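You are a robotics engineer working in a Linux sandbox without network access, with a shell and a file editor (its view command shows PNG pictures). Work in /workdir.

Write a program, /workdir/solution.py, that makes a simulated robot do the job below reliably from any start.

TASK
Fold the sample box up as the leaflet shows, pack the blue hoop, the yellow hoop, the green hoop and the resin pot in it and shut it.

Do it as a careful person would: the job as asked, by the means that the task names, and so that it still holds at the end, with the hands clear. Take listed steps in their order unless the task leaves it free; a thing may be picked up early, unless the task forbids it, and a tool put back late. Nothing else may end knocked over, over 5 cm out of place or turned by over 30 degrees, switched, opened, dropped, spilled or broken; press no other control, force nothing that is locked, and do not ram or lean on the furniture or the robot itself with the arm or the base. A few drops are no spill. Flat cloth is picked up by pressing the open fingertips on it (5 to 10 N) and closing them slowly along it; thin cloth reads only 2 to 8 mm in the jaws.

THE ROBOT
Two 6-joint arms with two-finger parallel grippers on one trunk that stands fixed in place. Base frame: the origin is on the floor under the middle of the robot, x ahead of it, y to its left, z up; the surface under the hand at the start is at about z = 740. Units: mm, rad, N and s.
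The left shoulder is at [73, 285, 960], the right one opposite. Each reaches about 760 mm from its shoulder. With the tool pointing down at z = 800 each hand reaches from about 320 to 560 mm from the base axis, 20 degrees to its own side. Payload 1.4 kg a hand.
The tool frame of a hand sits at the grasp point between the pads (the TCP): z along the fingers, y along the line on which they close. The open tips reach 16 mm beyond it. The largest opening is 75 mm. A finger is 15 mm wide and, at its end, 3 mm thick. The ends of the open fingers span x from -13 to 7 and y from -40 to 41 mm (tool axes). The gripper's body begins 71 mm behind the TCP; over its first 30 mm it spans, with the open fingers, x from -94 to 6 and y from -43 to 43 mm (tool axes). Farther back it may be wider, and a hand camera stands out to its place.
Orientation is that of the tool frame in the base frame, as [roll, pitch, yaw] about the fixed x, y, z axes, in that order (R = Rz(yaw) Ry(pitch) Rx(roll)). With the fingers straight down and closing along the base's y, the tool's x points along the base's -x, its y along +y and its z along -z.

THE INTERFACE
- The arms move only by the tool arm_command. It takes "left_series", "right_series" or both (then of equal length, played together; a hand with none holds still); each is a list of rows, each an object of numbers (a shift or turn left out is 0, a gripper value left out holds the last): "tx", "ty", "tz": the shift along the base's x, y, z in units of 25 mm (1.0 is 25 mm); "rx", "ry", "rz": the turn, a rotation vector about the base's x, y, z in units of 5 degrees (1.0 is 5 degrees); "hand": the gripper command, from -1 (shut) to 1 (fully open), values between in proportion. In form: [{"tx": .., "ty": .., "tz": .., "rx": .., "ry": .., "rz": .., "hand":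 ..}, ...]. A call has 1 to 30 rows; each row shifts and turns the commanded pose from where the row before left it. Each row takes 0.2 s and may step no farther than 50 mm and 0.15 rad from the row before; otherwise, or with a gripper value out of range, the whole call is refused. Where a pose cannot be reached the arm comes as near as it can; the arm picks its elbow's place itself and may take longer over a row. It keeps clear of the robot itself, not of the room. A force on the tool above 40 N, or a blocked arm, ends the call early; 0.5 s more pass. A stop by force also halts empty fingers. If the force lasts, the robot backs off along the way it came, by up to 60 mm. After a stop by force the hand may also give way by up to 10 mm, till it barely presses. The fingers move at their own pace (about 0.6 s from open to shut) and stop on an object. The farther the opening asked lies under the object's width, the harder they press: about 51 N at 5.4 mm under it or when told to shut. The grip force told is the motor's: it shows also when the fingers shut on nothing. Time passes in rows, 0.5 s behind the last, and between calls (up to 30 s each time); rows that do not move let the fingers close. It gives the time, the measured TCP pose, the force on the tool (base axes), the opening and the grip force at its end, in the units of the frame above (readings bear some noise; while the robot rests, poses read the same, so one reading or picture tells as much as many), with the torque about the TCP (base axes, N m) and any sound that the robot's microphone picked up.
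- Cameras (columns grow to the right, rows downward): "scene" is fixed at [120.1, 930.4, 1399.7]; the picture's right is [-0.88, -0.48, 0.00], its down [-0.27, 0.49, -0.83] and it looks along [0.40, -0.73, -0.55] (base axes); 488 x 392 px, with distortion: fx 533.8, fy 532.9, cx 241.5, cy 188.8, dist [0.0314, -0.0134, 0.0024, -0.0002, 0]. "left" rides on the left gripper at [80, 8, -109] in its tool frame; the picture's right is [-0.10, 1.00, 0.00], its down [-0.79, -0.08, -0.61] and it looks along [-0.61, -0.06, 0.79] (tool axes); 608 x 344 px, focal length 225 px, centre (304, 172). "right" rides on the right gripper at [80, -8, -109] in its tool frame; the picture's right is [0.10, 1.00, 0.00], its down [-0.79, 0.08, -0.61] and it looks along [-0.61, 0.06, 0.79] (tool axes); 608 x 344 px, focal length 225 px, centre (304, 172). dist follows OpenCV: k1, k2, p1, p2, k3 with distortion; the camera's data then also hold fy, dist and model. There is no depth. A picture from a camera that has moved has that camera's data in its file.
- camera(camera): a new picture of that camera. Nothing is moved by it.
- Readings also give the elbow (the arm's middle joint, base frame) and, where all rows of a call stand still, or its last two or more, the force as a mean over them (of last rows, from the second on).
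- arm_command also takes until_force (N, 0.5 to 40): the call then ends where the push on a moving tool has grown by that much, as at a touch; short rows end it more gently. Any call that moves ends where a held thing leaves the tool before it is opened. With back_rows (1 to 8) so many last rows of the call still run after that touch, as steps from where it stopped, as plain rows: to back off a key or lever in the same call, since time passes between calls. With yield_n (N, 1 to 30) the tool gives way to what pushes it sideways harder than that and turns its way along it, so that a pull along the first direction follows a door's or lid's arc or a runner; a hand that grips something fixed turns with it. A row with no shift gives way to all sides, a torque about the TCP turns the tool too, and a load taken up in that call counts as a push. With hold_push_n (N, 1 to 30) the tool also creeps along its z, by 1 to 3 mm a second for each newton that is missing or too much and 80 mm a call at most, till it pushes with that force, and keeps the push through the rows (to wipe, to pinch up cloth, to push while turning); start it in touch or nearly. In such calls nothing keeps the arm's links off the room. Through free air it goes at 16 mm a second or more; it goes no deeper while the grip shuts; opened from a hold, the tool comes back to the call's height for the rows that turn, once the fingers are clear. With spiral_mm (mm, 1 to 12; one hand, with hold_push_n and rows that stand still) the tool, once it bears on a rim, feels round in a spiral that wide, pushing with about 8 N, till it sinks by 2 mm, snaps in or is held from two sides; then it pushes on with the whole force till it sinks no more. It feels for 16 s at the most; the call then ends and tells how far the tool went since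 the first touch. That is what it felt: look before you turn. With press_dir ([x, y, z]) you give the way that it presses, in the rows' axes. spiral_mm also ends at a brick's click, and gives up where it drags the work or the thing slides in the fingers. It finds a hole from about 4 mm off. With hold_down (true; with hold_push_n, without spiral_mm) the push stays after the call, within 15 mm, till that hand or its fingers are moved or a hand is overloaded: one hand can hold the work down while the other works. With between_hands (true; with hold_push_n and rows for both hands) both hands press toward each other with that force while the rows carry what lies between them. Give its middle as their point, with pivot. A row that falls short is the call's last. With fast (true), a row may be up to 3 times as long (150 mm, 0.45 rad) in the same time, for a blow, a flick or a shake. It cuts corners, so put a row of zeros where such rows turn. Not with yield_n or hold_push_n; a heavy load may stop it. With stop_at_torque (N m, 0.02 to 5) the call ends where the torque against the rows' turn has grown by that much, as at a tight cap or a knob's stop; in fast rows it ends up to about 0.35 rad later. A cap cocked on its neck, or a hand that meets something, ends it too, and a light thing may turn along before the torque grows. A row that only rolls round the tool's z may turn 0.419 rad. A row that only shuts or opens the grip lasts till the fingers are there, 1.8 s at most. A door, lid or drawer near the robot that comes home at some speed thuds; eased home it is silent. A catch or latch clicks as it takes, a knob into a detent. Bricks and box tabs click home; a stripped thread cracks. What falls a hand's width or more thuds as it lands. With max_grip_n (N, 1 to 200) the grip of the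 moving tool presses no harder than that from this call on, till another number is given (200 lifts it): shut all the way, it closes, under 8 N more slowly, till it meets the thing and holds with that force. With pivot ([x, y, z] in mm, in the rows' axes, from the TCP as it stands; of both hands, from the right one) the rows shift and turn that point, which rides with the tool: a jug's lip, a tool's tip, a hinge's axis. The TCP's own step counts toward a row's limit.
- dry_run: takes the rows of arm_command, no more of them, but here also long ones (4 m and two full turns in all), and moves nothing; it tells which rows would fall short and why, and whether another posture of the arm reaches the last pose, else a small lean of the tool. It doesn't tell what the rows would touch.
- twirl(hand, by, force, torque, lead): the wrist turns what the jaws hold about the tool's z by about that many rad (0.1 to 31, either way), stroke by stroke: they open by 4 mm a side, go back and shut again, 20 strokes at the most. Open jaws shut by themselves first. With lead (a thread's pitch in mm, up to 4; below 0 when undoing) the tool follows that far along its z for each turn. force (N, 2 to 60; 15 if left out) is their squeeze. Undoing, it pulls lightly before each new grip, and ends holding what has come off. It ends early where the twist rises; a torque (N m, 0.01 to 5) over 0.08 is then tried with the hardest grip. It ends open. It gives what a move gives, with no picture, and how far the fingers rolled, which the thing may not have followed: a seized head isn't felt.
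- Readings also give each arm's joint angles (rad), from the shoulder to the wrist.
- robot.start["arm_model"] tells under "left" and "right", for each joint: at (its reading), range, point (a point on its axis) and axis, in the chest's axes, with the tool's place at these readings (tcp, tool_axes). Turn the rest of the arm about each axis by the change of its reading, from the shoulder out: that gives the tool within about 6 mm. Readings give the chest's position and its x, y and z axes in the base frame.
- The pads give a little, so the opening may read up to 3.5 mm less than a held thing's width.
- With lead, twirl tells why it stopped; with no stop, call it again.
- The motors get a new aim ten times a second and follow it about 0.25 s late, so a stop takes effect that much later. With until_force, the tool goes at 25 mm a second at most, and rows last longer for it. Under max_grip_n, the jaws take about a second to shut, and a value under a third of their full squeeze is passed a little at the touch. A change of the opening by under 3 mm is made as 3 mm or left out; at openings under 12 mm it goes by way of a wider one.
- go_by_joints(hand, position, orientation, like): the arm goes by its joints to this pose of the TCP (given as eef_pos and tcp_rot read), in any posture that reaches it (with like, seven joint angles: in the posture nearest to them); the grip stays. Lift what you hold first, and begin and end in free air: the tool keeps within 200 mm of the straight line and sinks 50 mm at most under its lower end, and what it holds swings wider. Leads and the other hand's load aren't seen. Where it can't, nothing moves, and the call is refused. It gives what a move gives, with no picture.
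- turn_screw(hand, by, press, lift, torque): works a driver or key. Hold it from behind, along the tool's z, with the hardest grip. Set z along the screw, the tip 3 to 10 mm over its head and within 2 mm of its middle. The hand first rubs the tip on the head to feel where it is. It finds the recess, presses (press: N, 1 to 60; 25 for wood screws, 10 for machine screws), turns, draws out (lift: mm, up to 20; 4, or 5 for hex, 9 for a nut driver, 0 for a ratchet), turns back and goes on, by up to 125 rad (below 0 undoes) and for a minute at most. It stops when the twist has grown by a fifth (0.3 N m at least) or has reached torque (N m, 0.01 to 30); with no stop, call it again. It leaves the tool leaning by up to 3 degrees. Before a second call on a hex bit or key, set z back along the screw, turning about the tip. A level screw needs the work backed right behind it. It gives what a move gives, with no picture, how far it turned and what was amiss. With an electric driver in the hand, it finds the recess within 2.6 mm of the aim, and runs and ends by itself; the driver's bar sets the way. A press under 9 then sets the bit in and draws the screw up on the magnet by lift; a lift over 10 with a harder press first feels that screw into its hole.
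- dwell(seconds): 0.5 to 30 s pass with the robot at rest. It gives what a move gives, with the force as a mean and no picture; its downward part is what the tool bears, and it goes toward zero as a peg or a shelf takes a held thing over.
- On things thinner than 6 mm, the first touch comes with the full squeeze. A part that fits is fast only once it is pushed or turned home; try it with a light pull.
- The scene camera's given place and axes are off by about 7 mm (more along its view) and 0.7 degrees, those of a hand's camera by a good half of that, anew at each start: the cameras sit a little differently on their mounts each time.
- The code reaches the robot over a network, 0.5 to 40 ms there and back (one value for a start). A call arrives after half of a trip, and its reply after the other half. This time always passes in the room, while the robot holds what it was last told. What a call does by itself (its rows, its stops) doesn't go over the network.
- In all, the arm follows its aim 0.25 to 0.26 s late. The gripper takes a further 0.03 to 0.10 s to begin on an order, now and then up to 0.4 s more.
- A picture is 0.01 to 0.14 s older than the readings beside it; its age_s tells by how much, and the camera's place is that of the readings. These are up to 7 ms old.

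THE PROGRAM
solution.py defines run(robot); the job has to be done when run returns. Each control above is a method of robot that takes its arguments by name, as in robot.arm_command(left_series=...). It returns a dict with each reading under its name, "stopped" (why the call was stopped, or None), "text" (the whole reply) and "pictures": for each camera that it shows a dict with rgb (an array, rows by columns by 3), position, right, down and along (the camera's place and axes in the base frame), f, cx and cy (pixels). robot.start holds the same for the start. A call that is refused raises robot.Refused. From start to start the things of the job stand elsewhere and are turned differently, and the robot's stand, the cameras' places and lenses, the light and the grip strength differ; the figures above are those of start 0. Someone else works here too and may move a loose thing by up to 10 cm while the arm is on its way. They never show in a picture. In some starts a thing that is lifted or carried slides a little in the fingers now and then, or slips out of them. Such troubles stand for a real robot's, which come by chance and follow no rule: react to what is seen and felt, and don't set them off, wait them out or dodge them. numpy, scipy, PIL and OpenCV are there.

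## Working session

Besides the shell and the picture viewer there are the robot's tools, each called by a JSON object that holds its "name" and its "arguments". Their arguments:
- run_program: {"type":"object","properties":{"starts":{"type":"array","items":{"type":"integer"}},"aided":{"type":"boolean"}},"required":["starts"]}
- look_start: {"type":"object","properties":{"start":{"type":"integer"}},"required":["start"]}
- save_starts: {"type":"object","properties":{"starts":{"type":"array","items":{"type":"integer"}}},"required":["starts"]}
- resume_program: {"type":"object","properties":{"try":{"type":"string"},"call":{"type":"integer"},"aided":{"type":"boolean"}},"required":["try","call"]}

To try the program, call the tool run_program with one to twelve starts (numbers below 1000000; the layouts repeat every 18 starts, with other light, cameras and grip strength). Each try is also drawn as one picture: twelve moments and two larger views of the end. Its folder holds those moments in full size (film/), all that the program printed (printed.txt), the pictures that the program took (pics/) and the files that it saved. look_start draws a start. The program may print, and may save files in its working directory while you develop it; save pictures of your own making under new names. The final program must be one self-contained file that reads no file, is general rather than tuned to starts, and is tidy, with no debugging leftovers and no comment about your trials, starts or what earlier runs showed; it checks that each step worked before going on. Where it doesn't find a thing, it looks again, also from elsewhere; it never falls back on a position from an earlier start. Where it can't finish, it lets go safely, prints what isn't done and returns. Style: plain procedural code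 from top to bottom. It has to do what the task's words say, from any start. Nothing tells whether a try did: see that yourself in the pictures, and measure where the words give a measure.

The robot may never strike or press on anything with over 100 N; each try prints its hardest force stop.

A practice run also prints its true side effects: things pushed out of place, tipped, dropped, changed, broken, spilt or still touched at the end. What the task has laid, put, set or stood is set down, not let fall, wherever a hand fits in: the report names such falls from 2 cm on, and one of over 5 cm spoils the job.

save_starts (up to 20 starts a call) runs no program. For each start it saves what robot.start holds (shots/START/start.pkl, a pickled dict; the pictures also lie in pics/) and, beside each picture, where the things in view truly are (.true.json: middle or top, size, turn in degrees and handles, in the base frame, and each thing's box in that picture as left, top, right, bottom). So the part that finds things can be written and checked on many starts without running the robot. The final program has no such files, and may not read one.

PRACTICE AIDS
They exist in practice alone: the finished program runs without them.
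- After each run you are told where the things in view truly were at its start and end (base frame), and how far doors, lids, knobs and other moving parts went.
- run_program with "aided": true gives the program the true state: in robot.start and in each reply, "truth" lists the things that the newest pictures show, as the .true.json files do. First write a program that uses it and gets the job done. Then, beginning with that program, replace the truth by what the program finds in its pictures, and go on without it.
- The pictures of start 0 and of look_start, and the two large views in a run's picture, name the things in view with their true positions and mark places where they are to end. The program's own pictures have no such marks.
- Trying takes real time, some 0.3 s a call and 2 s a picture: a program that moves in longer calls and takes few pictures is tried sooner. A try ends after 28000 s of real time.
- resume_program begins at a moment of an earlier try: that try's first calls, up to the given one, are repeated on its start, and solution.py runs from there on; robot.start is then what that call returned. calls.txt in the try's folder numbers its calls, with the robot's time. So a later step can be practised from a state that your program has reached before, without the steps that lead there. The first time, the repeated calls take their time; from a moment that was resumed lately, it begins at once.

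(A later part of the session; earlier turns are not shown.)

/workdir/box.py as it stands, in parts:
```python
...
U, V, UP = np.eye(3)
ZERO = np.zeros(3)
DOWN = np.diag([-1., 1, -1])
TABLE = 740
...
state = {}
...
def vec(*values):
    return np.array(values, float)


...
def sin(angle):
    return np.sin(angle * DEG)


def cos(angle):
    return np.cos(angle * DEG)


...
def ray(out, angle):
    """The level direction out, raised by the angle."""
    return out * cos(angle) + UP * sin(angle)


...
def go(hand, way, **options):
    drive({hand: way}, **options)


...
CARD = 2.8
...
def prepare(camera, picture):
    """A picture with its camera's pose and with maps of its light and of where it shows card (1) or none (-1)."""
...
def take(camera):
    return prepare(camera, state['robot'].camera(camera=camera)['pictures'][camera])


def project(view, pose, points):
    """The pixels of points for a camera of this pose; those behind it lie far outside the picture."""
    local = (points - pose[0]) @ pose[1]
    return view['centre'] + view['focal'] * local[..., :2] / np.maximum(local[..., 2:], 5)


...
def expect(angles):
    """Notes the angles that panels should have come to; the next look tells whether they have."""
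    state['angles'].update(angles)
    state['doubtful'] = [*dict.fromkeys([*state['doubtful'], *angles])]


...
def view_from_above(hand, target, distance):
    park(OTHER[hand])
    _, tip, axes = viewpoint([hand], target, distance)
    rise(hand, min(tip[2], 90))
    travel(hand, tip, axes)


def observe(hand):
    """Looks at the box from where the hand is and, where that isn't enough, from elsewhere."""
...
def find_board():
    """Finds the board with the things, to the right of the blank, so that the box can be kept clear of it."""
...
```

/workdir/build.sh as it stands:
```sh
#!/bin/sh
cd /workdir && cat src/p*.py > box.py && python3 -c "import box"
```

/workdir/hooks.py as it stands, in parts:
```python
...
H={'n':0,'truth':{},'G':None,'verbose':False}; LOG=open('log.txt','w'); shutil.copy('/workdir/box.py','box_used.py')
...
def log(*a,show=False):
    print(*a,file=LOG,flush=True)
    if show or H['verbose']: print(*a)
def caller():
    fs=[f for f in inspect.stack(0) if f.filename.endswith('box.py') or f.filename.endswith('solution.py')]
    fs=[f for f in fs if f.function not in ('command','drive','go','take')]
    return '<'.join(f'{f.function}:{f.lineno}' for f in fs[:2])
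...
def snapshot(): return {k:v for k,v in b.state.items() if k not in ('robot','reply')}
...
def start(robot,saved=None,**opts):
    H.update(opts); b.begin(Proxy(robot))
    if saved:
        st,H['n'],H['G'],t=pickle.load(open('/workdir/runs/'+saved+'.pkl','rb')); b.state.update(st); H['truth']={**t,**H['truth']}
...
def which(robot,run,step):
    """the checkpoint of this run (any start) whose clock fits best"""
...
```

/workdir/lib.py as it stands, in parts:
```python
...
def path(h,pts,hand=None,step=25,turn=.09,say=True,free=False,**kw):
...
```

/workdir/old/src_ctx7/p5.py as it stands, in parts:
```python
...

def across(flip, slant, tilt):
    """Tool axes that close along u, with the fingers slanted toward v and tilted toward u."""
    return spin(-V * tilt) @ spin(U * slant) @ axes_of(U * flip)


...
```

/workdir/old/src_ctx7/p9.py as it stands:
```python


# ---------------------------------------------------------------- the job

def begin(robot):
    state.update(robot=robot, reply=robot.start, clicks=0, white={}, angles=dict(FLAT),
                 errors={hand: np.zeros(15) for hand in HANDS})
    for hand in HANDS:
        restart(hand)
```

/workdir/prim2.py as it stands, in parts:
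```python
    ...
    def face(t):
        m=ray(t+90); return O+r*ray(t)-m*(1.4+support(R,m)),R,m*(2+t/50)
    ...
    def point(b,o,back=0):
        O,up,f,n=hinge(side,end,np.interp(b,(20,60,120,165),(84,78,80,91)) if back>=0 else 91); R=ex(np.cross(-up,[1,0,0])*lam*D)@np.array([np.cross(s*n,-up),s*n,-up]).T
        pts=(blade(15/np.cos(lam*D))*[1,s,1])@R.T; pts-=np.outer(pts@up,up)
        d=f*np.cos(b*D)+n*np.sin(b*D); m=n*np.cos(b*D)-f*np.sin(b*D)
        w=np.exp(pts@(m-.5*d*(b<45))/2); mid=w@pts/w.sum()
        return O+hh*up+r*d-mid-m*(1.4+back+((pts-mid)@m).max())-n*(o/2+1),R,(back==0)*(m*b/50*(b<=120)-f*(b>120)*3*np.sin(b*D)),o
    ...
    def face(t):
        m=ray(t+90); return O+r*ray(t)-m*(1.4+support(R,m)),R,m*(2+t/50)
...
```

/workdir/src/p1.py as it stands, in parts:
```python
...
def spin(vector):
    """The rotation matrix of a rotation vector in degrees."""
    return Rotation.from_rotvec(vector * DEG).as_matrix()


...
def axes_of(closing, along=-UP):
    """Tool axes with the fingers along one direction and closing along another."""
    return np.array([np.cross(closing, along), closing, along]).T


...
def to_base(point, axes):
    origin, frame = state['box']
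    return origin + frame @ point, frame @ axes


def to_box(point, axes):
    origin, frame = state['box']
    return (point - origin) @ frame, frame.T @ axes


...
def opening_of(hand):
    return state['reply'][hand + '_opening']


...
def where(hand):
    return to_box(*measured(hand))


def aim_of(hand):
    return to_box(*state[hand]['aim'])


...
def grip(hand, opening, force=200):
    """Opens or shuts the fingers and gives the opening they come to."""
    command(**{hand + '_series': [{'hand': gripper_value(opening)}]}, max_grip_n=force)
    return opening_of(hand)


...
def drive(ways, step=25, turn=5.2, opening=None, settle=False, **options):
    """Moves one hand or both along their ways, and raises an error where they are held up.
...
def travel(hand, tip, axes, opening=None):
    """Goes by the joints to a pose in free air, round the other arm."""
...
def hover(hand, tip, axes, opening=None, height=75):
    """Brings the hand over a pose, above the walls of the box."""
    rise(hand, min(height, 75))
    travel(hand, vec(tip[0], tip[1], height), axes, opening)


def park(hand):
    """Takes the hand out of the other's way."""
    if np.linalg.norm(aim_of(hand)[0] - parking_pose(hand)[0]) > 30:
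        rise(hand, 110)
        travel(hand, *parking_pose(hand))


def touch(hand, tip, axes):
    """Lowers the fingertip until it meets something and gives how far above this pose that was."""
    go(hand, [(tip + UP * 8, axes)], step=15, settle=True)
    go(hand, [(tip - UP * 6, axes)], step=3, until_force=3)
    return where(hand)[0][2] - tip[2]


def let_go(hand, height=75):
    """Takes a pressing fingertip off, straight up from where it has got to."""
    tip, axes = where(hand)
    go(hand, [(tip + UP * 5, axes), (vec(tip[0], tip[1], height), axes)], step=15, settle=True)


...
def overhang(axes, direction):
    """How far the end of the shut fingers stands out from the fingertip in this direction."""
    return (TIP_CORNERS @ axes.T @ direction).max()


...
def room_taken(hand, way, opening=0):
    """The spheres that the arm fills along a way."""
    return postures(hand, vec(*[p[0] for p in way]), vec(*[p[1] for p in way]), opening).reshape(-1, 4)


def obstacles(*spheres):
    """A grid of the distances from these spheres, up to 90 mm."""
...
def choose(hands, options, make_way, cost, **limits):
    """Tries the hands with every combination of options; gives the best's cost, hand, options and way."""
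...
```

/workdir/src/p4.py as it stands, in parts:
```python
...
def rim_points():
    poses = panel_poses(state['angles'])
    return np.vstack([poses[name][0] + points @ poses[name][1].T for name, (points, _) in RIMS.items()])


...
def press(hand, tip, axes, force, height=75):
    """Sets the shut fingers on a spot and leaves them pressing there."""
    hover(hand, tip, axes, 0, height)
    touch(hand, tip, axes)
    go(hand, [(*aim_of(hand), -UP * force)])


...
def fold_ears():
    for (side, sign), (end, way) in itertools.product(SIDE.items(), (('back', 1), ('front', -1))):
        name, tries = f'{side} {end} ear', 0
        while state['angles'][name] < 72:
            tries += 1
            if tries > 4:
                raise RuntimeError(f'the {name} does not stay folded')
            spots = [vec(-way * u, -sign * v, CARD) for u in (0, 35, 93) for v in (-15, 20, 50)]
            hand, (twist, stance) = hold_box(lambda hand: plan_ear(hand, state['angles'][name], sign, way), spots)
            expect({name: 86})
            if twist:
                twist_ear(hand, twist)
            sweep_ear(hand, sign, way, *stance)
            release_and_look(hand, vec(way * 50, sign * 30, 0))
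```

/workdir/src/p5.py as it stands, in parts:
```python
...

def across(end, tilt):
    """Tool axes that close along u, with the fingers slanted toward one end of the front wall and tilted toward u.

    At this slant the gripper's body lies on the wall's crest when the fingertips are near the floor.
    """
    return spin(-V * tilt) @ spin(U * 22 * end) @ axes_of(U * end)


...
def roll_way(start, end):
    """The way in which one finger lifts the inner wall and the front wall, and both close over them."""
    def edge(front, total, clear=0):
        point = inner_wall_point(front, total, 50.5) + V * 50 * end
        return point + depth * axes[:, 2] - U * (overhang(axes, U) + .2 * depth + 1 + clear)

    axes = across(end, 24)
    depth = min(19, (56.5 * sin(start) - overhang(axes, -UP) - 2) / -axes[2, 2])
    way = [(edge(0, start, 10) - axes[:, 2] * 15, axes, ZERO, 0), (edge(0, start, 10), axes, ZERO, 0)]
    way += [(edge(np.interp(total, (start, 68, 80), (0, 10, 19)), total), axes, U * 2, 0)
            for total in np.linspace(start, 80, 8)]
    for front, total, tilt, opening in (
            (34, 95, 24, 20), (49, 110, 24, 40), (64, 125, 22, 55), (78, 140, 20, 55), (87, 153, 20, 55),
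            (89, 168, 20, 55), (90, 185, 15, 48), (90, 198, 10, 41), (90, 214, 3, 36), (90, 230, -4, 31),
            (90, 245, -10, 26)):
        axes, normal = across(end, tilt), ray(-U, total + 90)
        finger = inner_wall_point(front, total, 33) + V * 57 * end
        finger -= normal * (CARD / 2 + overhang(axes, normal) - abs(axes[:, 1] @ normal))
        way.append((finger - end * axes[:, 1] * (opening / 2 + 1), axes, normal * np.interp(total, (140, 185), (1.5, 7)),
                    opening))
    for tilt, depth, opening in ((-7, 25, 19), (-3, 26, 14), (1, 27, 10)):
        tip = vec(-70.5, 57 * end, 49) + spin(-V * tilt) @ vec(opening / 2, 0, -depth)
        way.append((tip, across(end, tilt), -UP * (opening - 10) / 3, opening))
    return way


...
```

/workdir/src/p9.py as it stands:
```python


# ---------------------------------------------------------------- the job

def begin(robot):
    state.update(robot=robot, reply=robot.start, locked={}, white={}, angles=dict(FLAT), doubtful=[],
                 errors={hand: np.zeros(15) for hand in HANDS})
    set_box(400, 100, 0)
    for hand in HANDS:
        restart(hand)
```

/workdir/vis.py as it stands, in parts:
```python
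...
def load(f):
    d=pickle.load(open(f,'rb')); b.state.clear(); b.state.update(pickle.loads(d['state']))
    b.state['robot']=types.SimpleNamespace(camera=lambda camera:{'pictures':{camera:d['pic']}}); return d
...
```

View /workdir/v/a.png

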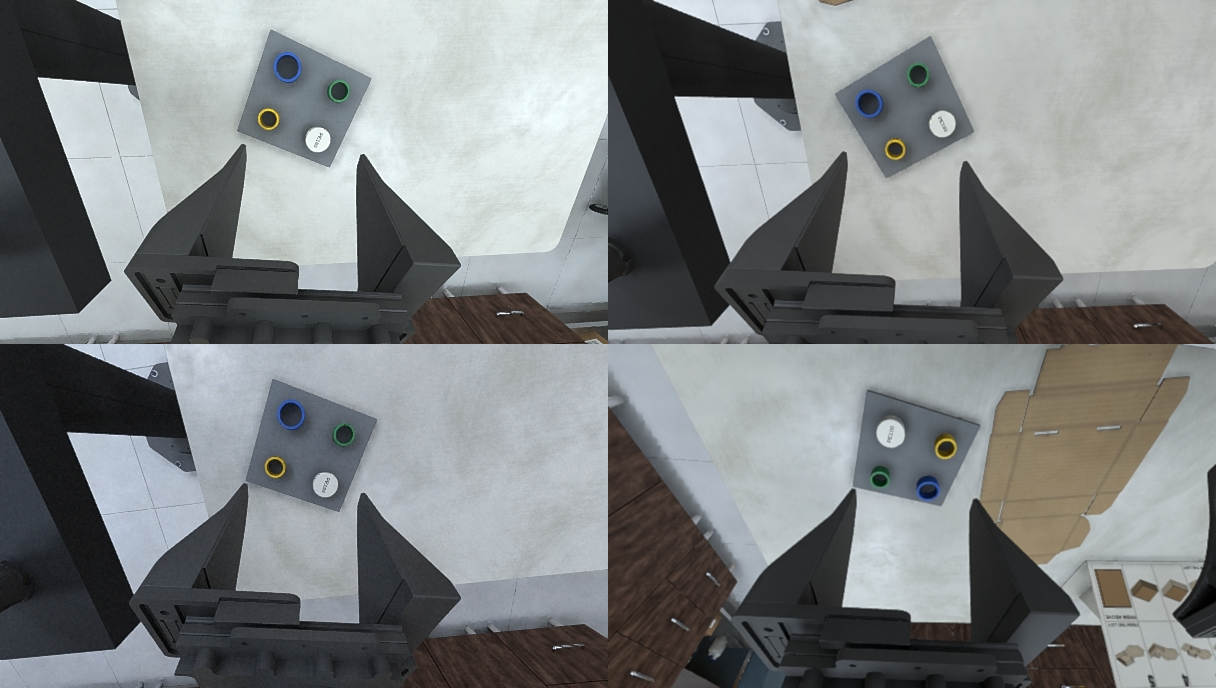

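```bash
cd /workdir && cat > src/p6.py <<'EOF'


# ---------------------------------------------------------------- packing

THINGS = {'blue hoop': 40, 'yellow hoop': 32, 'green hoop': 32, 'resin pot': 40}
COLOURS = {'blue hoop': vec(-1, -.3, 1), 'yellow hoop': vec(.35, .35, -1.3), 'green hoop': vec(-1.3, 1, -.2)}
SPOTS = [vec(u, v, 0) for u in (36, -11) for v in (36, -36)]


def top_view(view, centre, reach):
    """The picture laid on the level plane through a point, at a pixel for a millimetre, with rows along u."""
    steps = np.arange(-reach, reach + 1.)
    points = centre + np.stack(np.meshgrid(steps, steps, [0], indexing='ij'), -1)[:, :, 0]
    pixels = project(view, to_box(*view['pose']), points).astype(np.float32)
    return cv2.remap(view['rgb'].astype(np.float32), pixels, None, cv2.INTER_LINEAR)


def find_hoop(view, name, around, reach):
    """The middle of the largest patch of a hoop's colour and size, or None."""
    rgb = top_view(view, around + UP * 17, reach)
    mask = (rgb @ COLOURS[name] > .03 + .08 * rgb.max(2)).astype(np.uint8)
    mask = cv2.morphologyEx(mask, cv2.MORPH_CLOSE, np.ones((7, 7)))
    contours = cv2.findContours(mask, cv2.RETR_EXTERNAL, cv2.CHAIN_APPROX_SIMPLE)[0]
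    patches = [cv2.moments(cv2.convexHull(contour)) for contour in contours]
    patches = [patch for patch in patches if .35 < patch['m00'] / THINGS[name] ** 2 < 2]
    if not patches:
        return None
    patch = max(patches, key=lambda patch: patch['m00'])
    return around + vec(patch['m01'] / patch['m00'] - reach, patch['m10'] / patch['m00'] - reach, 0)


def find_pot(view, around, reach):
    """The middle of the white disc that best stands out all round its rim, or None."""
    white = cv2.GaussianBlur(top_view(view, around + UP * 29, reach).min(2), (0, 0), .8)
    inner, outer = (vec(*[np.roll(white, (round(radius * cos(way)), round(radius * sin(way))), (0, 1))
                          for way in range(0, 360, 15)]) for radius in (17, 23))
    contrast = np.sort(np.minimum(inner - outer, .3), 0)[2:14].mean(0) * (np.sort(inner, 0)[2] > .6)
    if contrast.max() < .03:
        return None
    peak = np.unravel_index(cv2.GaussianBlur(contrast, (0, 0), 1.5).argmax(), contrast.shape)
    return around + vec(*peak, reach) - reach


def spot_things(around, reach):
    """Takes a picture with the right hand and notes where the things near a point are; gives their names."""
    view = take('right')
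    places = {name: find_hoop(view, name, around, reach) for name in COLOURS}
    places['resin pot'] = find_pot(view, around, reach)
    places = {name: place for name, place in places.items() if place is not None}
    state['things'].update(places)
    return list(places)


def search_thing(name):
    """Looks for a thing where it was last seen, then over the board, the box and the table round them."""
    board = to_box(vec(*state['board'][:2], TABLE), DOWN)[0]
    for around, distance in ((state['things'].get(name, board), 300), (board, 380), (ZERO, 300), (board / 2, 380),
                             (board + V * 130, 380), (board - V * 130, 380), (board - U * 130, 380)):
        view_from_above('right', around, distance)
        if name in spot_things(around, distance // 2):
            return
    raise RuntimeError(f'the {name} was not found')


def is_packed(name):
    """Whether a thing lies in the box, clear of where the lid's wings and flap come down."""
    place, radius = state['things'].get(name, -U * 200), THINGS[name] / 2
    return -42 < place[0] - radius and place[0] + radius < 66 and abs(place[1]) + radius < 77


def grasp_pose(place, heading, slant):
    """The pose with the fingertips on the table on both sides of a round thing."""
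    axes = spin(UP * heading) @ spin(V * slant) @ DOWN
    return (place + axes @ vec(2, 0, 9)) * (1, 1, 0) + UP * overhang(axes, -UP), axes


def plan_packing(name):
    """The poses in which a thing is best taken and set down on a free spot, upright and clear of all else."""
    def trial(heading, final_heading, slant):
        poses = grasp_pose(state['things'][name], heading, slant), grasp_pose(spot, final_heading, slant)
        return [(tip + UP * height, axes) for tip, axes in poses for height in (6, 66)]

    others = {other: place for other, place in state['things'].items() if other != name}
    spot = max(SPOTS, key=lambda spot: min([40] + [np.linalg.norm(spot - place) for place in others.values()]))
    spheres = [(*to_base(place + UP * 12, DOWN)[0], THINGS[other] / 2) for other, place in others.items()]
    spheres += [(*to_base(point, DOWN)[0], 0) for point in rim_points()[::2] if point[2] > 25]
    cost, _, (heading, final_heading, slant), _ = choose(
        ['right'], [range(0, 360, 20), range(0, 360, 15), range(-40, 41, 10)], trial,
        lambda heading, final_heading, slant: abs(slant) * .5, avoid=obstacles(*spheres), opening=THINGS[name] + 18)
    if cost > 500:
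        raise RuntimeError(f'the {name} is out of reach')
    return (heading, slant), spot, grasp_pose(spot, final_heading, slant)


def pick_up(name, stance):
    """Takes a thing, if a last look from above shows it still there; gives the opening with which it is held."""
    planned = state['things'][name]
    hover('right', *grasp_pose(planned, *stance), 75, 66)
    if name not in spot_things(planned, 60) or np.linalg.norm(state['things'][name] - planned) > 12:
        return 0
    tip, axes = grasp_pose(state['things'][name], *stance)
    go('right', [(tip + UP * 36, axes)], step=15, settle=True, opening=THINGS[name] + 22)
    go('right', [(tip - UP * 6, axes)], step=4, until_force=3)
    tip, axes = where('right')[0], aim_of('right')[1]
    go('right', [(tip + UP * 3, axes)])
    width = grip('right', 0, 9) if tip[2] < 17 else 0
    if width < 14:
        grip('right', THINGS[name] + 22)
    go('right', [(vec(tip[0], tip[1], 66), axes)], step=12)
    return width


def set_down(tip, axes):
    """Carries what the right hand holds into the box and lets go of it on the floor, unless it slips out before."""
    travel('right', tip + UP * 64, axes)
    if opening_of('right') > 14:
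        touch('right', tip + UP * 7, axes)
        grip('right', opening_of('right') + 14)
        let_go('right', 80)


def pack():
    """Packs the things one by one, and looks after each whether it lies in the box."""
    view_from_above('right', U * 20, 300)
    observe('right')
    for _ in range(14):
        loose = [name for name in THINGS if not is_packed(name)]
        if not loose:
            return
        search_thing(loose[0])
        if is_packed(loose[0]):
            continue
        stance, spot, final = plan_packing(loose[0])
        if pick_up(loose[0], stance) > 14:
            set_down(*final)
            view_from_above('right', ZERO, 260)
            observe('right')
            seen = spot_things(ZERO, 110)
            state['things'] = {name: place for name, place in state['things'].items()
                               if name in seen or not is_packed(name)}
    raise RuntimeError('not all things are in the box')
EOF
cat > src/p7.py <<'EOF'


# ---------------------------------------------------------------- shutting

def lid_point(angle, reach, inward=0):
    """A point of the lid, which has come up by the angle together with the back wall."""
    wall = np.interp(angle, (0, 65, 104), (0, 50, 90))
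    return vec(69, 0, CARD / 2) + 48.4 * ray(U, wall) + reach * ray(U, angle) + inward * ray(U, angle + 90)


def lifting_way(flip, slant, top):
    """The way in which the lid is lifted by its pinched flap."""
    flap = state['angles']['lid flap']
    return [(lid_point(angle, 128) + 18 * ray(U, angle + flap), across(flip, slant, angle + flap - 90))
            for angle in np.linspace(0, top, 6)]


def lid_push(flip, slant, v, angle):
    """The waypoint in which the shut fingers push the lid over: at first by its edge, then by its face."""
    axes, inward = across(flip, slant, np.interp(angle, (20, 110, 180), (-32, -26, -20))), ray(U, angle + 90)
    if angle < 75:
        return lid_point(angle, 128, -CARD / 2) + 20 * axes[:, 2] + U * (overhang(axes, -U) + 5) + V * v, axes
    reach = np.interp(angle, (95, 140), (104, 75))
    return lid_point(angle, reach, -CARD / 2 - overhang(axes, inward)) + V * v, axes


def flap_push(flip, slant, v, angle, flap, clear=0):
    """The waypoint with the lower of two open fingers on the flap's face and the upper one over the lid."""
    axes, inward = across(flip, slant, 45), ray(U, angle + flap + 90)
    finger = lid_point(angle, 128) + 26 * ray(U, angle + flap) - inward * (CARD / 2 + clear) + V * v
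    return finger + axes[:, 1] * flip * 16.5, axes, ray(U, angle - 180) * max(0, flap - 54) * .04


def crest_pose(flip, slant, v):
    """The pose with the flank of the shut fingers on the front wall's crest."""
    return vec(-56, v, 49), across(flip, slant, 45)


def plan_shutting():
    """The stances of the right hand at the front wall and of the left hand at the flap and behind the lid."""
    def front_way(*stance):
        return [crest_pose(*stance)] + [flap_push(*stance, *step) for step in ((150, 54, 10), (156, 112), (166, 106))]

    _, _, front, way = choose(['right'], [(1, -1), range(-30, 31, 10), (-25, 0, 25)], front_way,
                              lambda flip, slant, v: abs(slant) * .3 + abs(v) * .2, opening=32)
    avoid = obstacles(room_taken('right', way, 32))
    lifting = choose(['left'], [(1, -1), range(-20, 21, 10), (70, 80, 90)], lifting_way,
                     lambda flip, slant, top: abs(slant) * .3 + 90 - top, avoid=avoid, opening=30)[3]
    behind = choose(['left'], [(1, -1), range(-30, 31, 10), (-30, 0, 30)],
                    lambda *stance: [lid_push(*stance, angle) for angle in (12, 47, 80, 110, 140, 152, 180)],
                    lambda flip, slant, v: abs(slant) * .3 + abs(v) * .1, avoid=avoid)[2]
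    return front, lifting, behind


def lift_lid(way):
    """Lifts the flat lid by its flap, so that it stays far enough off the table for a finger to get under it."""
    tip, axes = way[0]
    go('left', [(tip - axes[:, 2] * 45, axes), (tip, axes)], step=15, settle=True)
    grip('left', 0, 10)
    go('left', way[1:] + way[4:1:-1], step=15)
    tip, axes = aim_of('left')
    go('left', [(tip, axes, ZERO, 30), (tip, axes), (tip - axes[:, 2] * 50, axes)], max_grip_n=200)


def swing_lid(behind, start):
    """Pushes the lid over from behind until it hangs over the box."""
    way = [lid_push(*behind, angle) for angle in (12, 30, 47, 65, 80, 95, 110, 125, 140) if angle >= start]
    tip, axes = way[0]
    travel('left', tip + vec(25, 0, 110), axes, 0)
    go('left', [(tip + U * 25, axes)], settle=True)
    go('left', way, step=12)


def tuck_flap(front, behind):
    """Bends the flap in behind the front wall, with the left hand as a stop at the back wall, and lowers the lid."""
    def together(way):
        drive({'left': [(stop, axes, -point[2]) for point in way], 'right': way}, step=12)

    crest, slanted = crest_pose(*front)
    go('right', [(where('right')[0] + UP * 5, slanted), (crest + vec(-40, 0, 25), slanted),
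                 (flap_push(*front, 150, 54, 10)[0] - U * 25, slanted, ZERO, 32)], step=10, max_grip_n=200)
    on_lid, axes = lid_push(*behind, 152)
    go('left', [(on_lid, axes)], step=8)
    go('right', [flap_push(*front, *step) for step in ((150, 54, 10), (152, 59), (156, 62))], step=6)
    stop = vec(68.4 + overhang(axes, -U), on_lid[1], 42)
    go('left', [(on_lid + UP * 8, axes), (vec(92, stop[1], 75), axes), (stop + U * 14, axes)])
    go('left', [(stop, axes)], step=4)
    together([flap_push(*front, 156, flap) for flap in (70, 80, 90, 100, 112)])
    together([flap_push(*front, *step) for step in ((160, 110), (163, 108), (166, 106))])
    tip = aim_of('right')[0]
    together([(tip + shift, slanted, ZERO) for shift in vec((-9, 0, 2), (-18, 0, 6), (-45, 0, 35))])
    go('left', [(stop + U * 14, axes), (vec(92, stop[1], 85), axes), (on_lid + UP * 8, axes)])
    go('left', [lid_push(*behind, angle) for angle in (162, 167, 172, 176, 180)], step=5)
    let_go('left', 120)


def shut_lid():
    front, lifting, behind = plan_shutting()
    park('right')
    hover('left', lifting[0][0] - lifting[0][1][:, 2] * 50, lifting[0][1], 30, 90)
    observe('left')
    press('right', *crest_pose(*front), 14, 90)
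    lift_lid(lifting)
    swing_lid(behind, 12)
    tuck_flap(front, behind)
    expect({'back wall': 90, 'lid': 90})
    view_from_above('left', ZERO, 300)
    observe('left')
EOF
python3 - <<'EOF'
def sub(f,a,b,n=1):
    s=open(f).read(); assert s.count(a)>=1,(f,a); open(f,'w').write(s.replace(a,b,n))
sub('src/p5.py','''def across(end, tilt):
    """Tool axes that close along u, with the fingers slanted toward one end of the front wall and tilted toward u.

    At this slant the gripper's body lies on the wall's crest when the fingertips are near the floor.
    """
    return spin(-V * tilt) @ spin(U * 22 * end) @ axes_of(U * end)
''','''def across(flip, slant, tilt):
    """Tool axes that close along u, with the fingers slanted toward v and then tilted toward u."""
    return spin(-V * tilt) @ spin(U * slant) @ axes_of(U * flip)
''')
sub('src/p5.py','''and both close over them."""
''','''and both close over them.

    The hand is so slanted that its body lies on the wall's crest when the fingertips are near the floor.
    """
''')
sub('src/p5.py','across(end, 24)','across(end, 22 * end, 24)')
sub('src/p5.py','across(end, tilt)','across(end, 22 * end, tilt)',9)
sub('src/p4.py',"for u in (0, 35, 93) for v in (-15, 20, 50)]","for u in (0, 35, 93) for v in (-15, 20, 50)\n                     if u < 60 or not state['locked']]")
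sub('src/p9.py',"doubtful=[],","doubtful=[], things={},")
EOF
./build.sh && cat > o6.py <<'EOF'
"""offline test of the thing finder on board pictures"""
import sys,glob,json,pickle,cv2,types,numpy as np, box as b
np.set_printoptions(precision=1,suppress=True,linewidth=200)
def pic(f):
    j=json.load(open(f[:-4]+'.json')); j=j.get('camera_data',j); p={k:j[k] for k in j}; p['rgb']=cv2.imread(f)[...,::-1].copy(); return p
for r,n in (('073_start1',58),('073_start3',56),('073_start16',57),('073_start1',55),('073_start3',53),('073_start16',54)):
    st=pickle.load(open(f'runs/{r}/find_board.pkl','rb'))[0]; b.state.update(st); b.state['things']={}
    p=pic(f'runs/{r}/pics/{n:03d}_right.png')
    b.state['robot']=types.SimpleNamespace(camera=lambda camera:{'pictures':{camera:p}})
    board=b.to_box(b.vec(*b.state['board'][:2],740),b.DOWN)[0]
    b.spot_things(board,190)
    print(r,*[(k,b.to_base(v,b.DOWN)[0][:2]) for k,v in b.state['things'].items()])
    v=b.prepare('right',p); rgb=b.top_view(v,board+b.UP*25,190)
    for k,pl in b.state['things'].items():
        c=(pl-board+190).astype(int); R=b.THINGS[k]//2-2
        print('   ',k,rgb[c[0]+R,c[1]].round(2).tolist(),rgb[c[0],c[1]-R].round(2).tolist())
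EOF
cat runs/073_start1/pics/058_right.json | head -c 600; python3 o6.py
```

```text
{"position": [495.8, -138.4, 1121.1], "right": [0.9997, -0.0177, 0.016], "down": [-0.0218, -0.9466, 0.3218], "along": [0.0095, -0.3221, -0.9467], "f": 225.0, "cx": 304.0, "cy": 172.0, "age_s": 0.087}073_start1 ('blue hoop', array([ 494. , -101.1])) ('yellow hoop', array([ 460.4, -174.5])) ('resin pot', array([ 537.4, -207.6]))
    blue hoop [0.33000001311302185, 0.44999998807907104, 0.7599999904632568] [0.33000001311302185, 0.49000000953674316, 0.8399999737739563]
    yellow hoop [0.6700000166893005, 0.5600000023841858, 0.23000000417232513] [0.9599999785423279, 0.8299999833106995, 0.4300000071525574]
    resin pot [1.1799999475479126, 1.159999966621399, 1.1699999570846558] [1.2200000286102295, 1.2100000381469727, 1.2100000381469727]
073_start3 ('blue hoop', array([ 434.8, -115.4])) ('yellow hoop', array([ 471.4, -187.5])) ('resin pot', array([ 546.9, -148.9]))
    blue hoop [0.27000001072883606, 0.38999998569488525, 0.6700000166893005] [0.28999999165534973, 0.4099999964237213, 0.6700000166893005]
    yellow hoop [0.7400000095367432, 0.6299999952316284, 0.30000001192092896] [0.8999999761581421, 0.7900000214576721, 0.4000000059604645]
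    resin pot [1.0299999713897705, 1.0199999809265137, 1.0] [1.0399999618530273, 1.0399999618530273, 1.0299999713897705]
073_start16 ('blue hoop', array([ 465.5, -127.4])) ('yellow hoop', array([ 430. , -200.8])) ('resin pot', array([ 506.4, -236.5]))
    blue hoop [0.27000001072883606, 0.38999998569488525, 0.6700000166893005] [0.28999999165534973, 0.41999998688697815, 0.7200000286102295]
    yellow hoop [0.6299999952316284, 0.5400000214576721, 0.25999999046325684] [0.8899999856948853, 0.7599999904632568, 0.36000001430511475]
    resin pot [0.9900000095367432, 0.9800000190734863, 0.949999988079071] [1.0099999904632568, 0.9900000095367432, 0.9700000286102295]
073_start1 ('blue hoop', array([496.5, -99.1])) ('resin pot', array([ 605.5, -175.2]))
    blue hoop [0.38999998569488525, 0.5, 0.7599999904632568] [0.4000000059604645, 0.5099999904632568, 0.7900000214576721]
    resin pot [0.9800000190734863, 0.9800000190734863, 0.9900000095367432] [0.949999988079071, 0.949999988079071, 0.9599999785423279]
073_start3 ('blue hoop', array([ 435.3, -113.9])) ('yellow hoop', array([ 471.2, -185.4])) ('resin pot', array([ 546.7, -147.9]))
    blue hoop [0.27000001072883606, 0.4099999964237213, 0.7300000190734863] [0.2800000011920929, 0.4099999964237213, 0.7099999785423279]
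    yellow hoop [0.8999999761581421, 0.7699999809265137, 0.3799999952316284] [0.9399999976158142, 0.800000011920929, 0.4000000059604645]
    resin pot [1.100000023841858, 1.090000033378601, 1.0700000524520874] [1.0700000524520874, 1.0700000524520874, 1.0499999523162842]
073_start16 ('blue hoop', array([ 465.1, -127.2])) ('yellow hoop', array([ 430.2, -199.1])) ('resin pot', array([ 505.1, -234.7]))
    blue hoop [0.2800000011920929, 0.3700000047683716, 0.6100000143051147] [0.27000001072883606, 0.38999998569488525, 0.6499999761581421]
    yellow hoop [0.7200000286102295, 0.6100000143051147, 0.30000001192092896] [0.9399999976158142, 0.8299999833106995, 0.4399999976158142]
    resin pot [1.0199999809265137, 1.0099999904632568, 0.9800000190734863] [1.0199999809265137, 1.0099999904632568, 0.9900000095367432]
```

```bash
cd /workdir && cat > o7.py <<'EOF'
import sys,glob,json,pickle,cv2,types,numpy as np, box as b
np.set_printoptions(precision=2,suppress=True,linewidth=200)
for s in range(0,18):
    st=pickle.load(open(f'shots/{s}/start.pkl','rb')); b.state.update(white={},errors={h:np.zeros(15) for h in b.HANDS})
    v=b.prepare('right',st['pictures']['right']); T={t['name']:t for t in json.load(open(f'shots/{s}/pics/000_right.true.json'))['things']}
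    hsv=cv2.cvtColor(v['rgb'].astype(np.float32),cv2.COLOR_RGB2HSV); out=[]
    for n in ('blue hoop','yellow hoop','green hoop','sample board','sample box'):
        if n not in T: continue
        l,t,r,bt=np.clip(T[n]['box'],0,None); p=hsv[t:bt,l:r].reshape(-1,3)
        if n=='sample board': p=p[(p[:,2]>.4)&(p[:,2]<.75)]; out.append(f"board {np.median(p,0)}") if len(p) else 0; continue
        p=p[(p[:,1]>.25)&(p[:,2]>.2)]
        if len(p)>20: out.append(f"{n[:6]} h{np.percentile(p[:,0],[15,50,85] if 'hoop' in n else [50,99]).round().astype(int)} s{np.percentile(p[:,1],[25,75] if 'hoop' in n else [50,99])}")
    print(s,*out)
EOF
python3 o7.py
```

```text
0 blue h h[220 222 223] s[0.45 0.73] yellow h[44 45 46] s[0.5  0.75] green  h[145 147 153] s[0.34 0.52] board [214.99   0.1    0.58] sample h[34 35] s[0.32 0.34]
1 blue h h[219 221 222] s[0.5  0.79] yellow h[44 45 47] s[0.52 0.86] green  h[144 146 150] s[0.35 0.59] sample h[34 36] s[0.32 0.33]Traceback (most recent call last):
  File "/workdir/o7.py", line 9, in <module>
    l,t,r,bt=np.clip(T[n]['box'],0,None); p=hsv[t:bt,l:r].reshape(-1,3)
                     ~~~~^^^^^^^
KeyError: 'box'
```

```bash
cd /workdir && sed -i "s/if n not in T: continue/if n not in T or 'box' not in T[n]: continue/" o7.py && python3 o7.py
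```

```text
0 blue h h[220 222 223] s[0.45 0.73] yellow h[44 45 46] s[0.5  0.75] green  h[145 147 153] s[0.34 0.52] board [214.99   0.1    0.58] sample h[34 35] s[0.32 0.34]
1 blue h h[219 221 222] s[0.5  0.79] yellow h[44 45 47] s[0.52 0.86] green  h[144 146 150] s[0.35 0.59] sample h[34 36] s[0.32 0.33]
2 yellow h[44 46 47] s[0.51 0.63] board [214.52   0.1    0.52] sample h[34 36] s[0.31 0.34]
3 blue h h[220 221 223] s[0.5  0.73] yellow h[44 46 47] s[0.52 0.82] green  h[142 144 147] s[0.4  0.62] board [213.8    0.08   0.54] sample h[34 36] s[0.33 0.35]
4 blue h h[221 222 223] s[0.45 0.72] yellow h[44 45 46] s[0.5  0.75] green  h[145 146 151] s[0.37 0.53] board [215.56   0.1    0.56] sample h[34 35] s[0.32 0.34]
5 blue h h[220 221 222] s[0.48 0.71] yellow h[44 48 53] s[0.47 0.67] green  h[141 143 146] s[0.36 0.58] board [208.77   0.07   0.57] sample h[35 36] s[0.32 0.34]
6 blue h h[219 221 222] s[0.5  0.79] yellow h[45 47 48] s[0.51 0.83] green  h[144 145 151] s[0.35 0.58]
7 blue h h[219 220 221] s[0.48 0.72] yellow h[45 51 57] s[0.47 0.7 ] green  h[140 142 145] s[0.33 0.55] board [198.92   0.06   0.61] sample h[36 38] s[0.32 0.34]
8 blue h h[220 222 223] s[0.52 0.78] yellow h[45 46 48] s[0.53 0.83] green  h[142 144 147] s[0.37 0.58]
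9 blue h h[221 222 223] s[0.46 0.67] yellow h[44 45 47] s[0.51 0.82] green  h[141 144 148] s[0.35 0.52] sample h[34 36] s[0.33 0.35]
10 blue h h[222 222 223] s[0.43 0.65] yellow h[44 45 46] s[0.49 0.7 ] green  h[144 146 152] s[0.31 0.41] board [216.37   0.1    0.59] sample h[33 35] s[0.33 0.35]
11 blue h h[221 222 223] s[0.46 0.65] yellow h[39 44 46] s[0.51 0.75] green  h[140 143 147] s[0.34 0.45] board [214.35   0.08   0.53] sample h[35 37] s[0.33 0.36]
12 blue h h[222 223 225] s[0.43 0.57] yellow h[43 46 47] s[0.46 0.66] green  h[143 144 146] s[0.36 0.46] board [217.76   0.09   0.56] sample h[34 36] s[0.33 0.35]
13 blue h h[221 222 222] s[0.48 0.65] yellow h[45 46 47] s[0.52 0.71] green  h[143 145 150] s[0.38 0.6 ] board [213.96   0.1    0.56] sample h[34 35] s[0.33 0.34]
14 blue h h[221 222 223] s[0.51 0.66] yellow h[43 45 46] s[0.5  0.73] green  h[143 145 149] s[0.33 0.54] board [213.8    0.09   0.55] sample h[33 34] s[0.33 0.34]
15 blue h h[221 223 224] s[0.48 0.64] yellow h[42 45 47] s[0.53 0.69] green  h[141 143 147] s[0.36 0.49] board [216.76   0.08   0.56] sample h[34 35] s[0.33 0.35]
16 blue h h[219 221 223] s[0.57 0.8 ] yellow h[43 45 47] s[0.58 0.86] green  h[141 144 149] s[0.4  0.61] sample h[34 35] s[0.31 0.34]
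17 blue h h[220 221 223] s[0.45 0.65] yellow h[44 46 47] s[0.5  0.74] green  h[144 147 154] s[0.36 0.55] board [212.52   0.1    0.54] sample h[33 36] s[0.33 0.35]
```

```bash
cd /workdir && python3 - <<'EOF'
def sub(f,a,b,n=1):
    s=open(f).read(); assert s.count(a)>=1,(f,a); open(f,'w').write(s.replace(a,b,n))
sub('src/p6.py',"COLOURS = {'blue hoop': vec(-1, -.3, 1), 'yellow hoop': vec(.35, .35, -1.3), 'green hoop': vec(-1.3, 1, -.2)}",
"COLOURS = {'blue hoop': ((205, .3, .15), (240, 1, 9)), 'yellow hoop': ((39, .42, .15), (65, 1, 9)),\n           'green hoop': ((110, .24, .15), (175, 1, 9))}")
sub('src/p6.py','''    rgb = top_view(view, around + UP * 17, reach)
    mask = (rgb @ COLOURS[name] > .03 + .08 * rgb.max(2)).astype(np.uint8)
    mask = cv2.morphologyEx(mask, cv2.MORPH_CLOSE, np.ones((7, 7)))
''','''    mask = cv2.inRange(cv2.cvtColor(top_view(view, around + UP * 17, reach), cv2.COLOR_RGB2HSV), *COLOURS[name])
    mask = cv2.morphologyEx(mask, cv2.MORPH_CLOSE, np.ones((7, 7)))
''')
sub('src/p6.py',"    if contrast.max() < .03:","    state['support'] = 0, contrast.max()\n    if contrast.max() < .03:")
s=open('o6.py').read().split("    v=b.prepare")[0].replace("in b.state['things'].items()])","in b.state['things'].items()],b.state['support'])")
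open('o6.py','w').write(s)
EOF
./build.sh && python3 o6.py
cat >> hooks.py <<'EOF'
_spot=b.spot_things
def spot_things(around,reach):
    st=pickle.dumps(dict(snapshot(),reply={k:v for k,v in b.state['reply'].items() if k not in ('pictures','truth')})); r=_spot(around,reach)
    pickle.dump(dict(state=st,hand='right',pic=H['pic'],around=around,reach=reach,things=H['truth']),open(f"spot{H['n']:03d}.pkl",'wb'))
    log(H['n'],'SPOT',caller(),'%.2f'%b.state['support'][1],*[f"{n.split()[0]} {b.state['things'][n][:2]} e{b.to_base(b.state['things'][n],b.DOWN)[0][:2]-H['truth'][n]['centre'][:2] if n in H['truth'] else ''}" for n in r])
    return r
b.spot_things=spot_things
EOF
cat > solution.py <<'EOF'
import sys; sys.path.insert(0,'/workdir')
from hooks import *
from box import *
def run(robot):
    start(robot,saved=which(robot,'087','raise_wings_and_flap'),cheat=True)
    state['things']={}
    steps('pack','shut_lid')
EOF
tail -1 runs/087_start0/calls.txt
```

```text
073_start1 ('blue hoop', array([ 494. , -101.1])) ('yellow hoop', array([ 460.6, -174.6])) ('green hoop', array([ 570.7, -136.3])) ('resin pot', array([ 537.4, -207.6])) (0, np.float64(0.29999999999999993))
073_start3 ('blue hoop', array([ 434.8, -115.6])) ('yellow hoop', array([ 471.4, -188. ])) ('green hoop', array([511.4, -77.4])) ('resin pot', array([ 546.9, -148.9])) (0, np.float64(0.29999999999999993))
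073_start16 ('blue hoop', array([ 465.4, -127.4])) ('yellow hoop', array([ 430.6, -201.1])) ('green hoop', array([ 542.1, -164.7])) ('resin pot', array([ 506.4, -236.5])) (0, np.float64(0.29999999999999993))
073_start1 ('blue hoop', array([496.4, -99.1])) ('yellow hoop', array([ 462.2, -171.7])) ('green hoop', array([ 571.6, -133.8])) ('resin pot', array([ 605.5, -175.2])) (0, np.float64(0.05181766301393509))
073_start3 ('blue hoop', array([ 435.3, -114. ])) ('yellow hoop', array([ 471.3, -186.3])) ('green hoop', array([512.2, -76.6])) ('resin pot', array([ 546.7, -147.9])) (0, np.float64(0.29999999999999993))
073_start16 ('blue hoop', array([ 465.2, -127.1])) ('yellow hoop', array([ 430. , -199.8])) ('green hoop', array([ 541.6, -164. ])) ('resin pot', array([ 505.1, -234.7])) (0, np.float64(0.29999999999999993))
539 984.5 s camera
```

{"name": "resume_program", "arguments": {"try": "087_start0", "call": 539, "aided": true}}

```text
start 0: the program ran to its end; ended at 1114 s after 83 calls; force stops 0; side effects: none; picture: runs/088_start0/film.png
truly, at the start (base frame, mm): sample box middle [375.0, 17.0, 741.0], turned -80.0 degrees; blue hoop middle [428.0, -212.0, 758.0], turned 169.0 degrees; sample box inside top [377.0, 17.0, 743.0], turned -80.0 degrees; yellow hoop middle [350.0, -197.0, 758.0], turned 169.0 degrees; green hoop middle [413.0, -295.0, 758.0], turned 169.0 degrees; resin pot middle [334.0, -280.0, 759.0], turned 169.0 degrees; sample box front wall middle [283.0, 1.0, 741.0], turned to -0.0 degrees (shut 90.0, open 0.0); sample box wall top middle [256.0, -3.0, 741.0], turned to -0.0 degrees (shut 90.0, open 0.0); sample box inner wall middle [230.0, -8.0, 741.0], turned to -0.0 degrees (shut 90.0, open 0.0); sample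 box left front ear middle [263.0, 110.0, 741.0], turned to -0.0 degrees (shut 90.0, open 0.0); sample box right front ear middle [300.0, -108.0, 741.0], turned to -0.0 degrees (shut 90.0, open 0.0); sample board middle [381.0, -246.0, 744.0], turned 169.0 degrees; sample box left side middle [357.0, 126.0, 741.0], turned to 0.0 degrees (shut 90.0, open 0.0); sample box right side middle [394.0, -92.0, 741.0], turned to 0.0 degrees (shut 90.0, open 0.0); sample box back wall middle [467.0, 33.0, 741.0], turned to -0.0 degrees (shut 90.0, open 0.0); sample box left back ear middle [448.0, 141.0, 741.0], turned to 0.0 degrees (shut 90.0, open 0.0)
truly, at the end (base frame, mm): sample box middle [339.0, -33.0, 741.0], turned -4.0 degrees; blue hoop middle [302.0, 12.0, 753.0], turned 132.0 degrees; sample box inside top [339.0, -31.0, 743.0], turned -4.0 degrees; green hoop middle [302.0, -44.0, 753.0], turned 151.0 degrees; resin pot middle [335.0, -285.0, 759.0], turned 171.0 degrees; sample box lid flap middle [359.0, 222.0, 758.0], turned to 56.4 degrees (shut 90.0, open 0.0); sample box lid middle [353.0, 148.0, 742.0], turned to 0.1 degrees (shut 90.0, open 0.0); sample box right lid wing middle [434.0, 144.0, 760.0], turned to 93.2 degrees (shut 90.0, open 0.0); sample box left lid wing middle [274.0, 157.0, 759.0], turned to 96.5 degrees (shut 90.0, open 0.0); sample box back wall middle [346.0, 60.0, 741.0], turned to 0.0 degrees (shut 90.0, open 0.0); sample box left back ear middle [284.0, 40.0, 766.0], turned to 83.6 degrees (shut 90.0, open 0.0); sample box right back ear middle [403.0, 28.0, 765.0], turned to 89.2 degrees (shut 90.0, open 0.0); sample box right side middle [425.0, -40.0, 766.0], turned to 91.1 degrees (shut 90.0, open 0.0); sample box left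 side middle [252.0, -26.0, 766.0], turned to 88.8 degrees (shut 90.0, open 0.0); sample box wall top middle [334.0, -99.0, 790.0], turned to 80.3 degrees (shut 90.0, open 0.0); sample box inner wall middle [334.0, -95.0, 767.0], turned to 98.7 degrees (shut 90.0, open 0.0)
truly, parts that move: sample box front wall turns from 90 (shut) to 0 (open) degrees: -0 at the start, -0 to 89.5 on the way, 89.5 at the end; sample box wall top turns from 90 (shut) to 0 (open) degrees: -0 at the start, -0 to 80.4 on the way, 80.3 at the end; sample box inner wall turns from 90 (shut) to 0 (open) degrees: -0 at the start, -0 to 98.7 on the way, 98.7 at the end; sample box left front ear turns from 90 (shut) to 0 (open) degrees: -0 at the start, -0 to -0 on the way, -0 at the end; sample box right front ear turns from 90 (shut) to 0 (open) degrees: -0 at the start, -0 to -0 on the way, -0 at the end; sample box left side turns from 90 (shut) to 0 (open) degrees: 0 at the start, 0 to 88.9 on the way, 88.8 at the end; sample box right side turns from 90 (shut) to 0 (open) degrees: 0 at the start, 0 to 91.2 on the way, 91.1 at the end; sample box back wall turns from 90 (shut) to 0 (open) degrees: -0 at the start, -0.2 to -0 on the way, 0 at the end
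resume (np.float64(7.4468671887219795), '087_start0/raise_wings_and_flap')
569 LOOK r observe:868<pack:1507 True 151 1.00 [348.6 -32.3  86.1] err [-4.   0.4  0.3]
! 622 1114s travel:328<hover:340 right hand out of reach, approached as far as the arm can: row 12 (row 12: the arm would meet the other arm; short by 9.0 mm and 0.105 rad) 
Traceback (most recent call last):
  File "/workdir/box.py", line 284, in go
    drive({hand: way}, **options)
    ~~~~~^^^^^^^^^^^^^^^^^^^^^^^^
  File "/workdir/box.py", line 275, in drive
    raise RuntimeError(f'the arm was held up ({stop or "out of reach"})')
RuntimeError: the arm was held up (out of reach)
```

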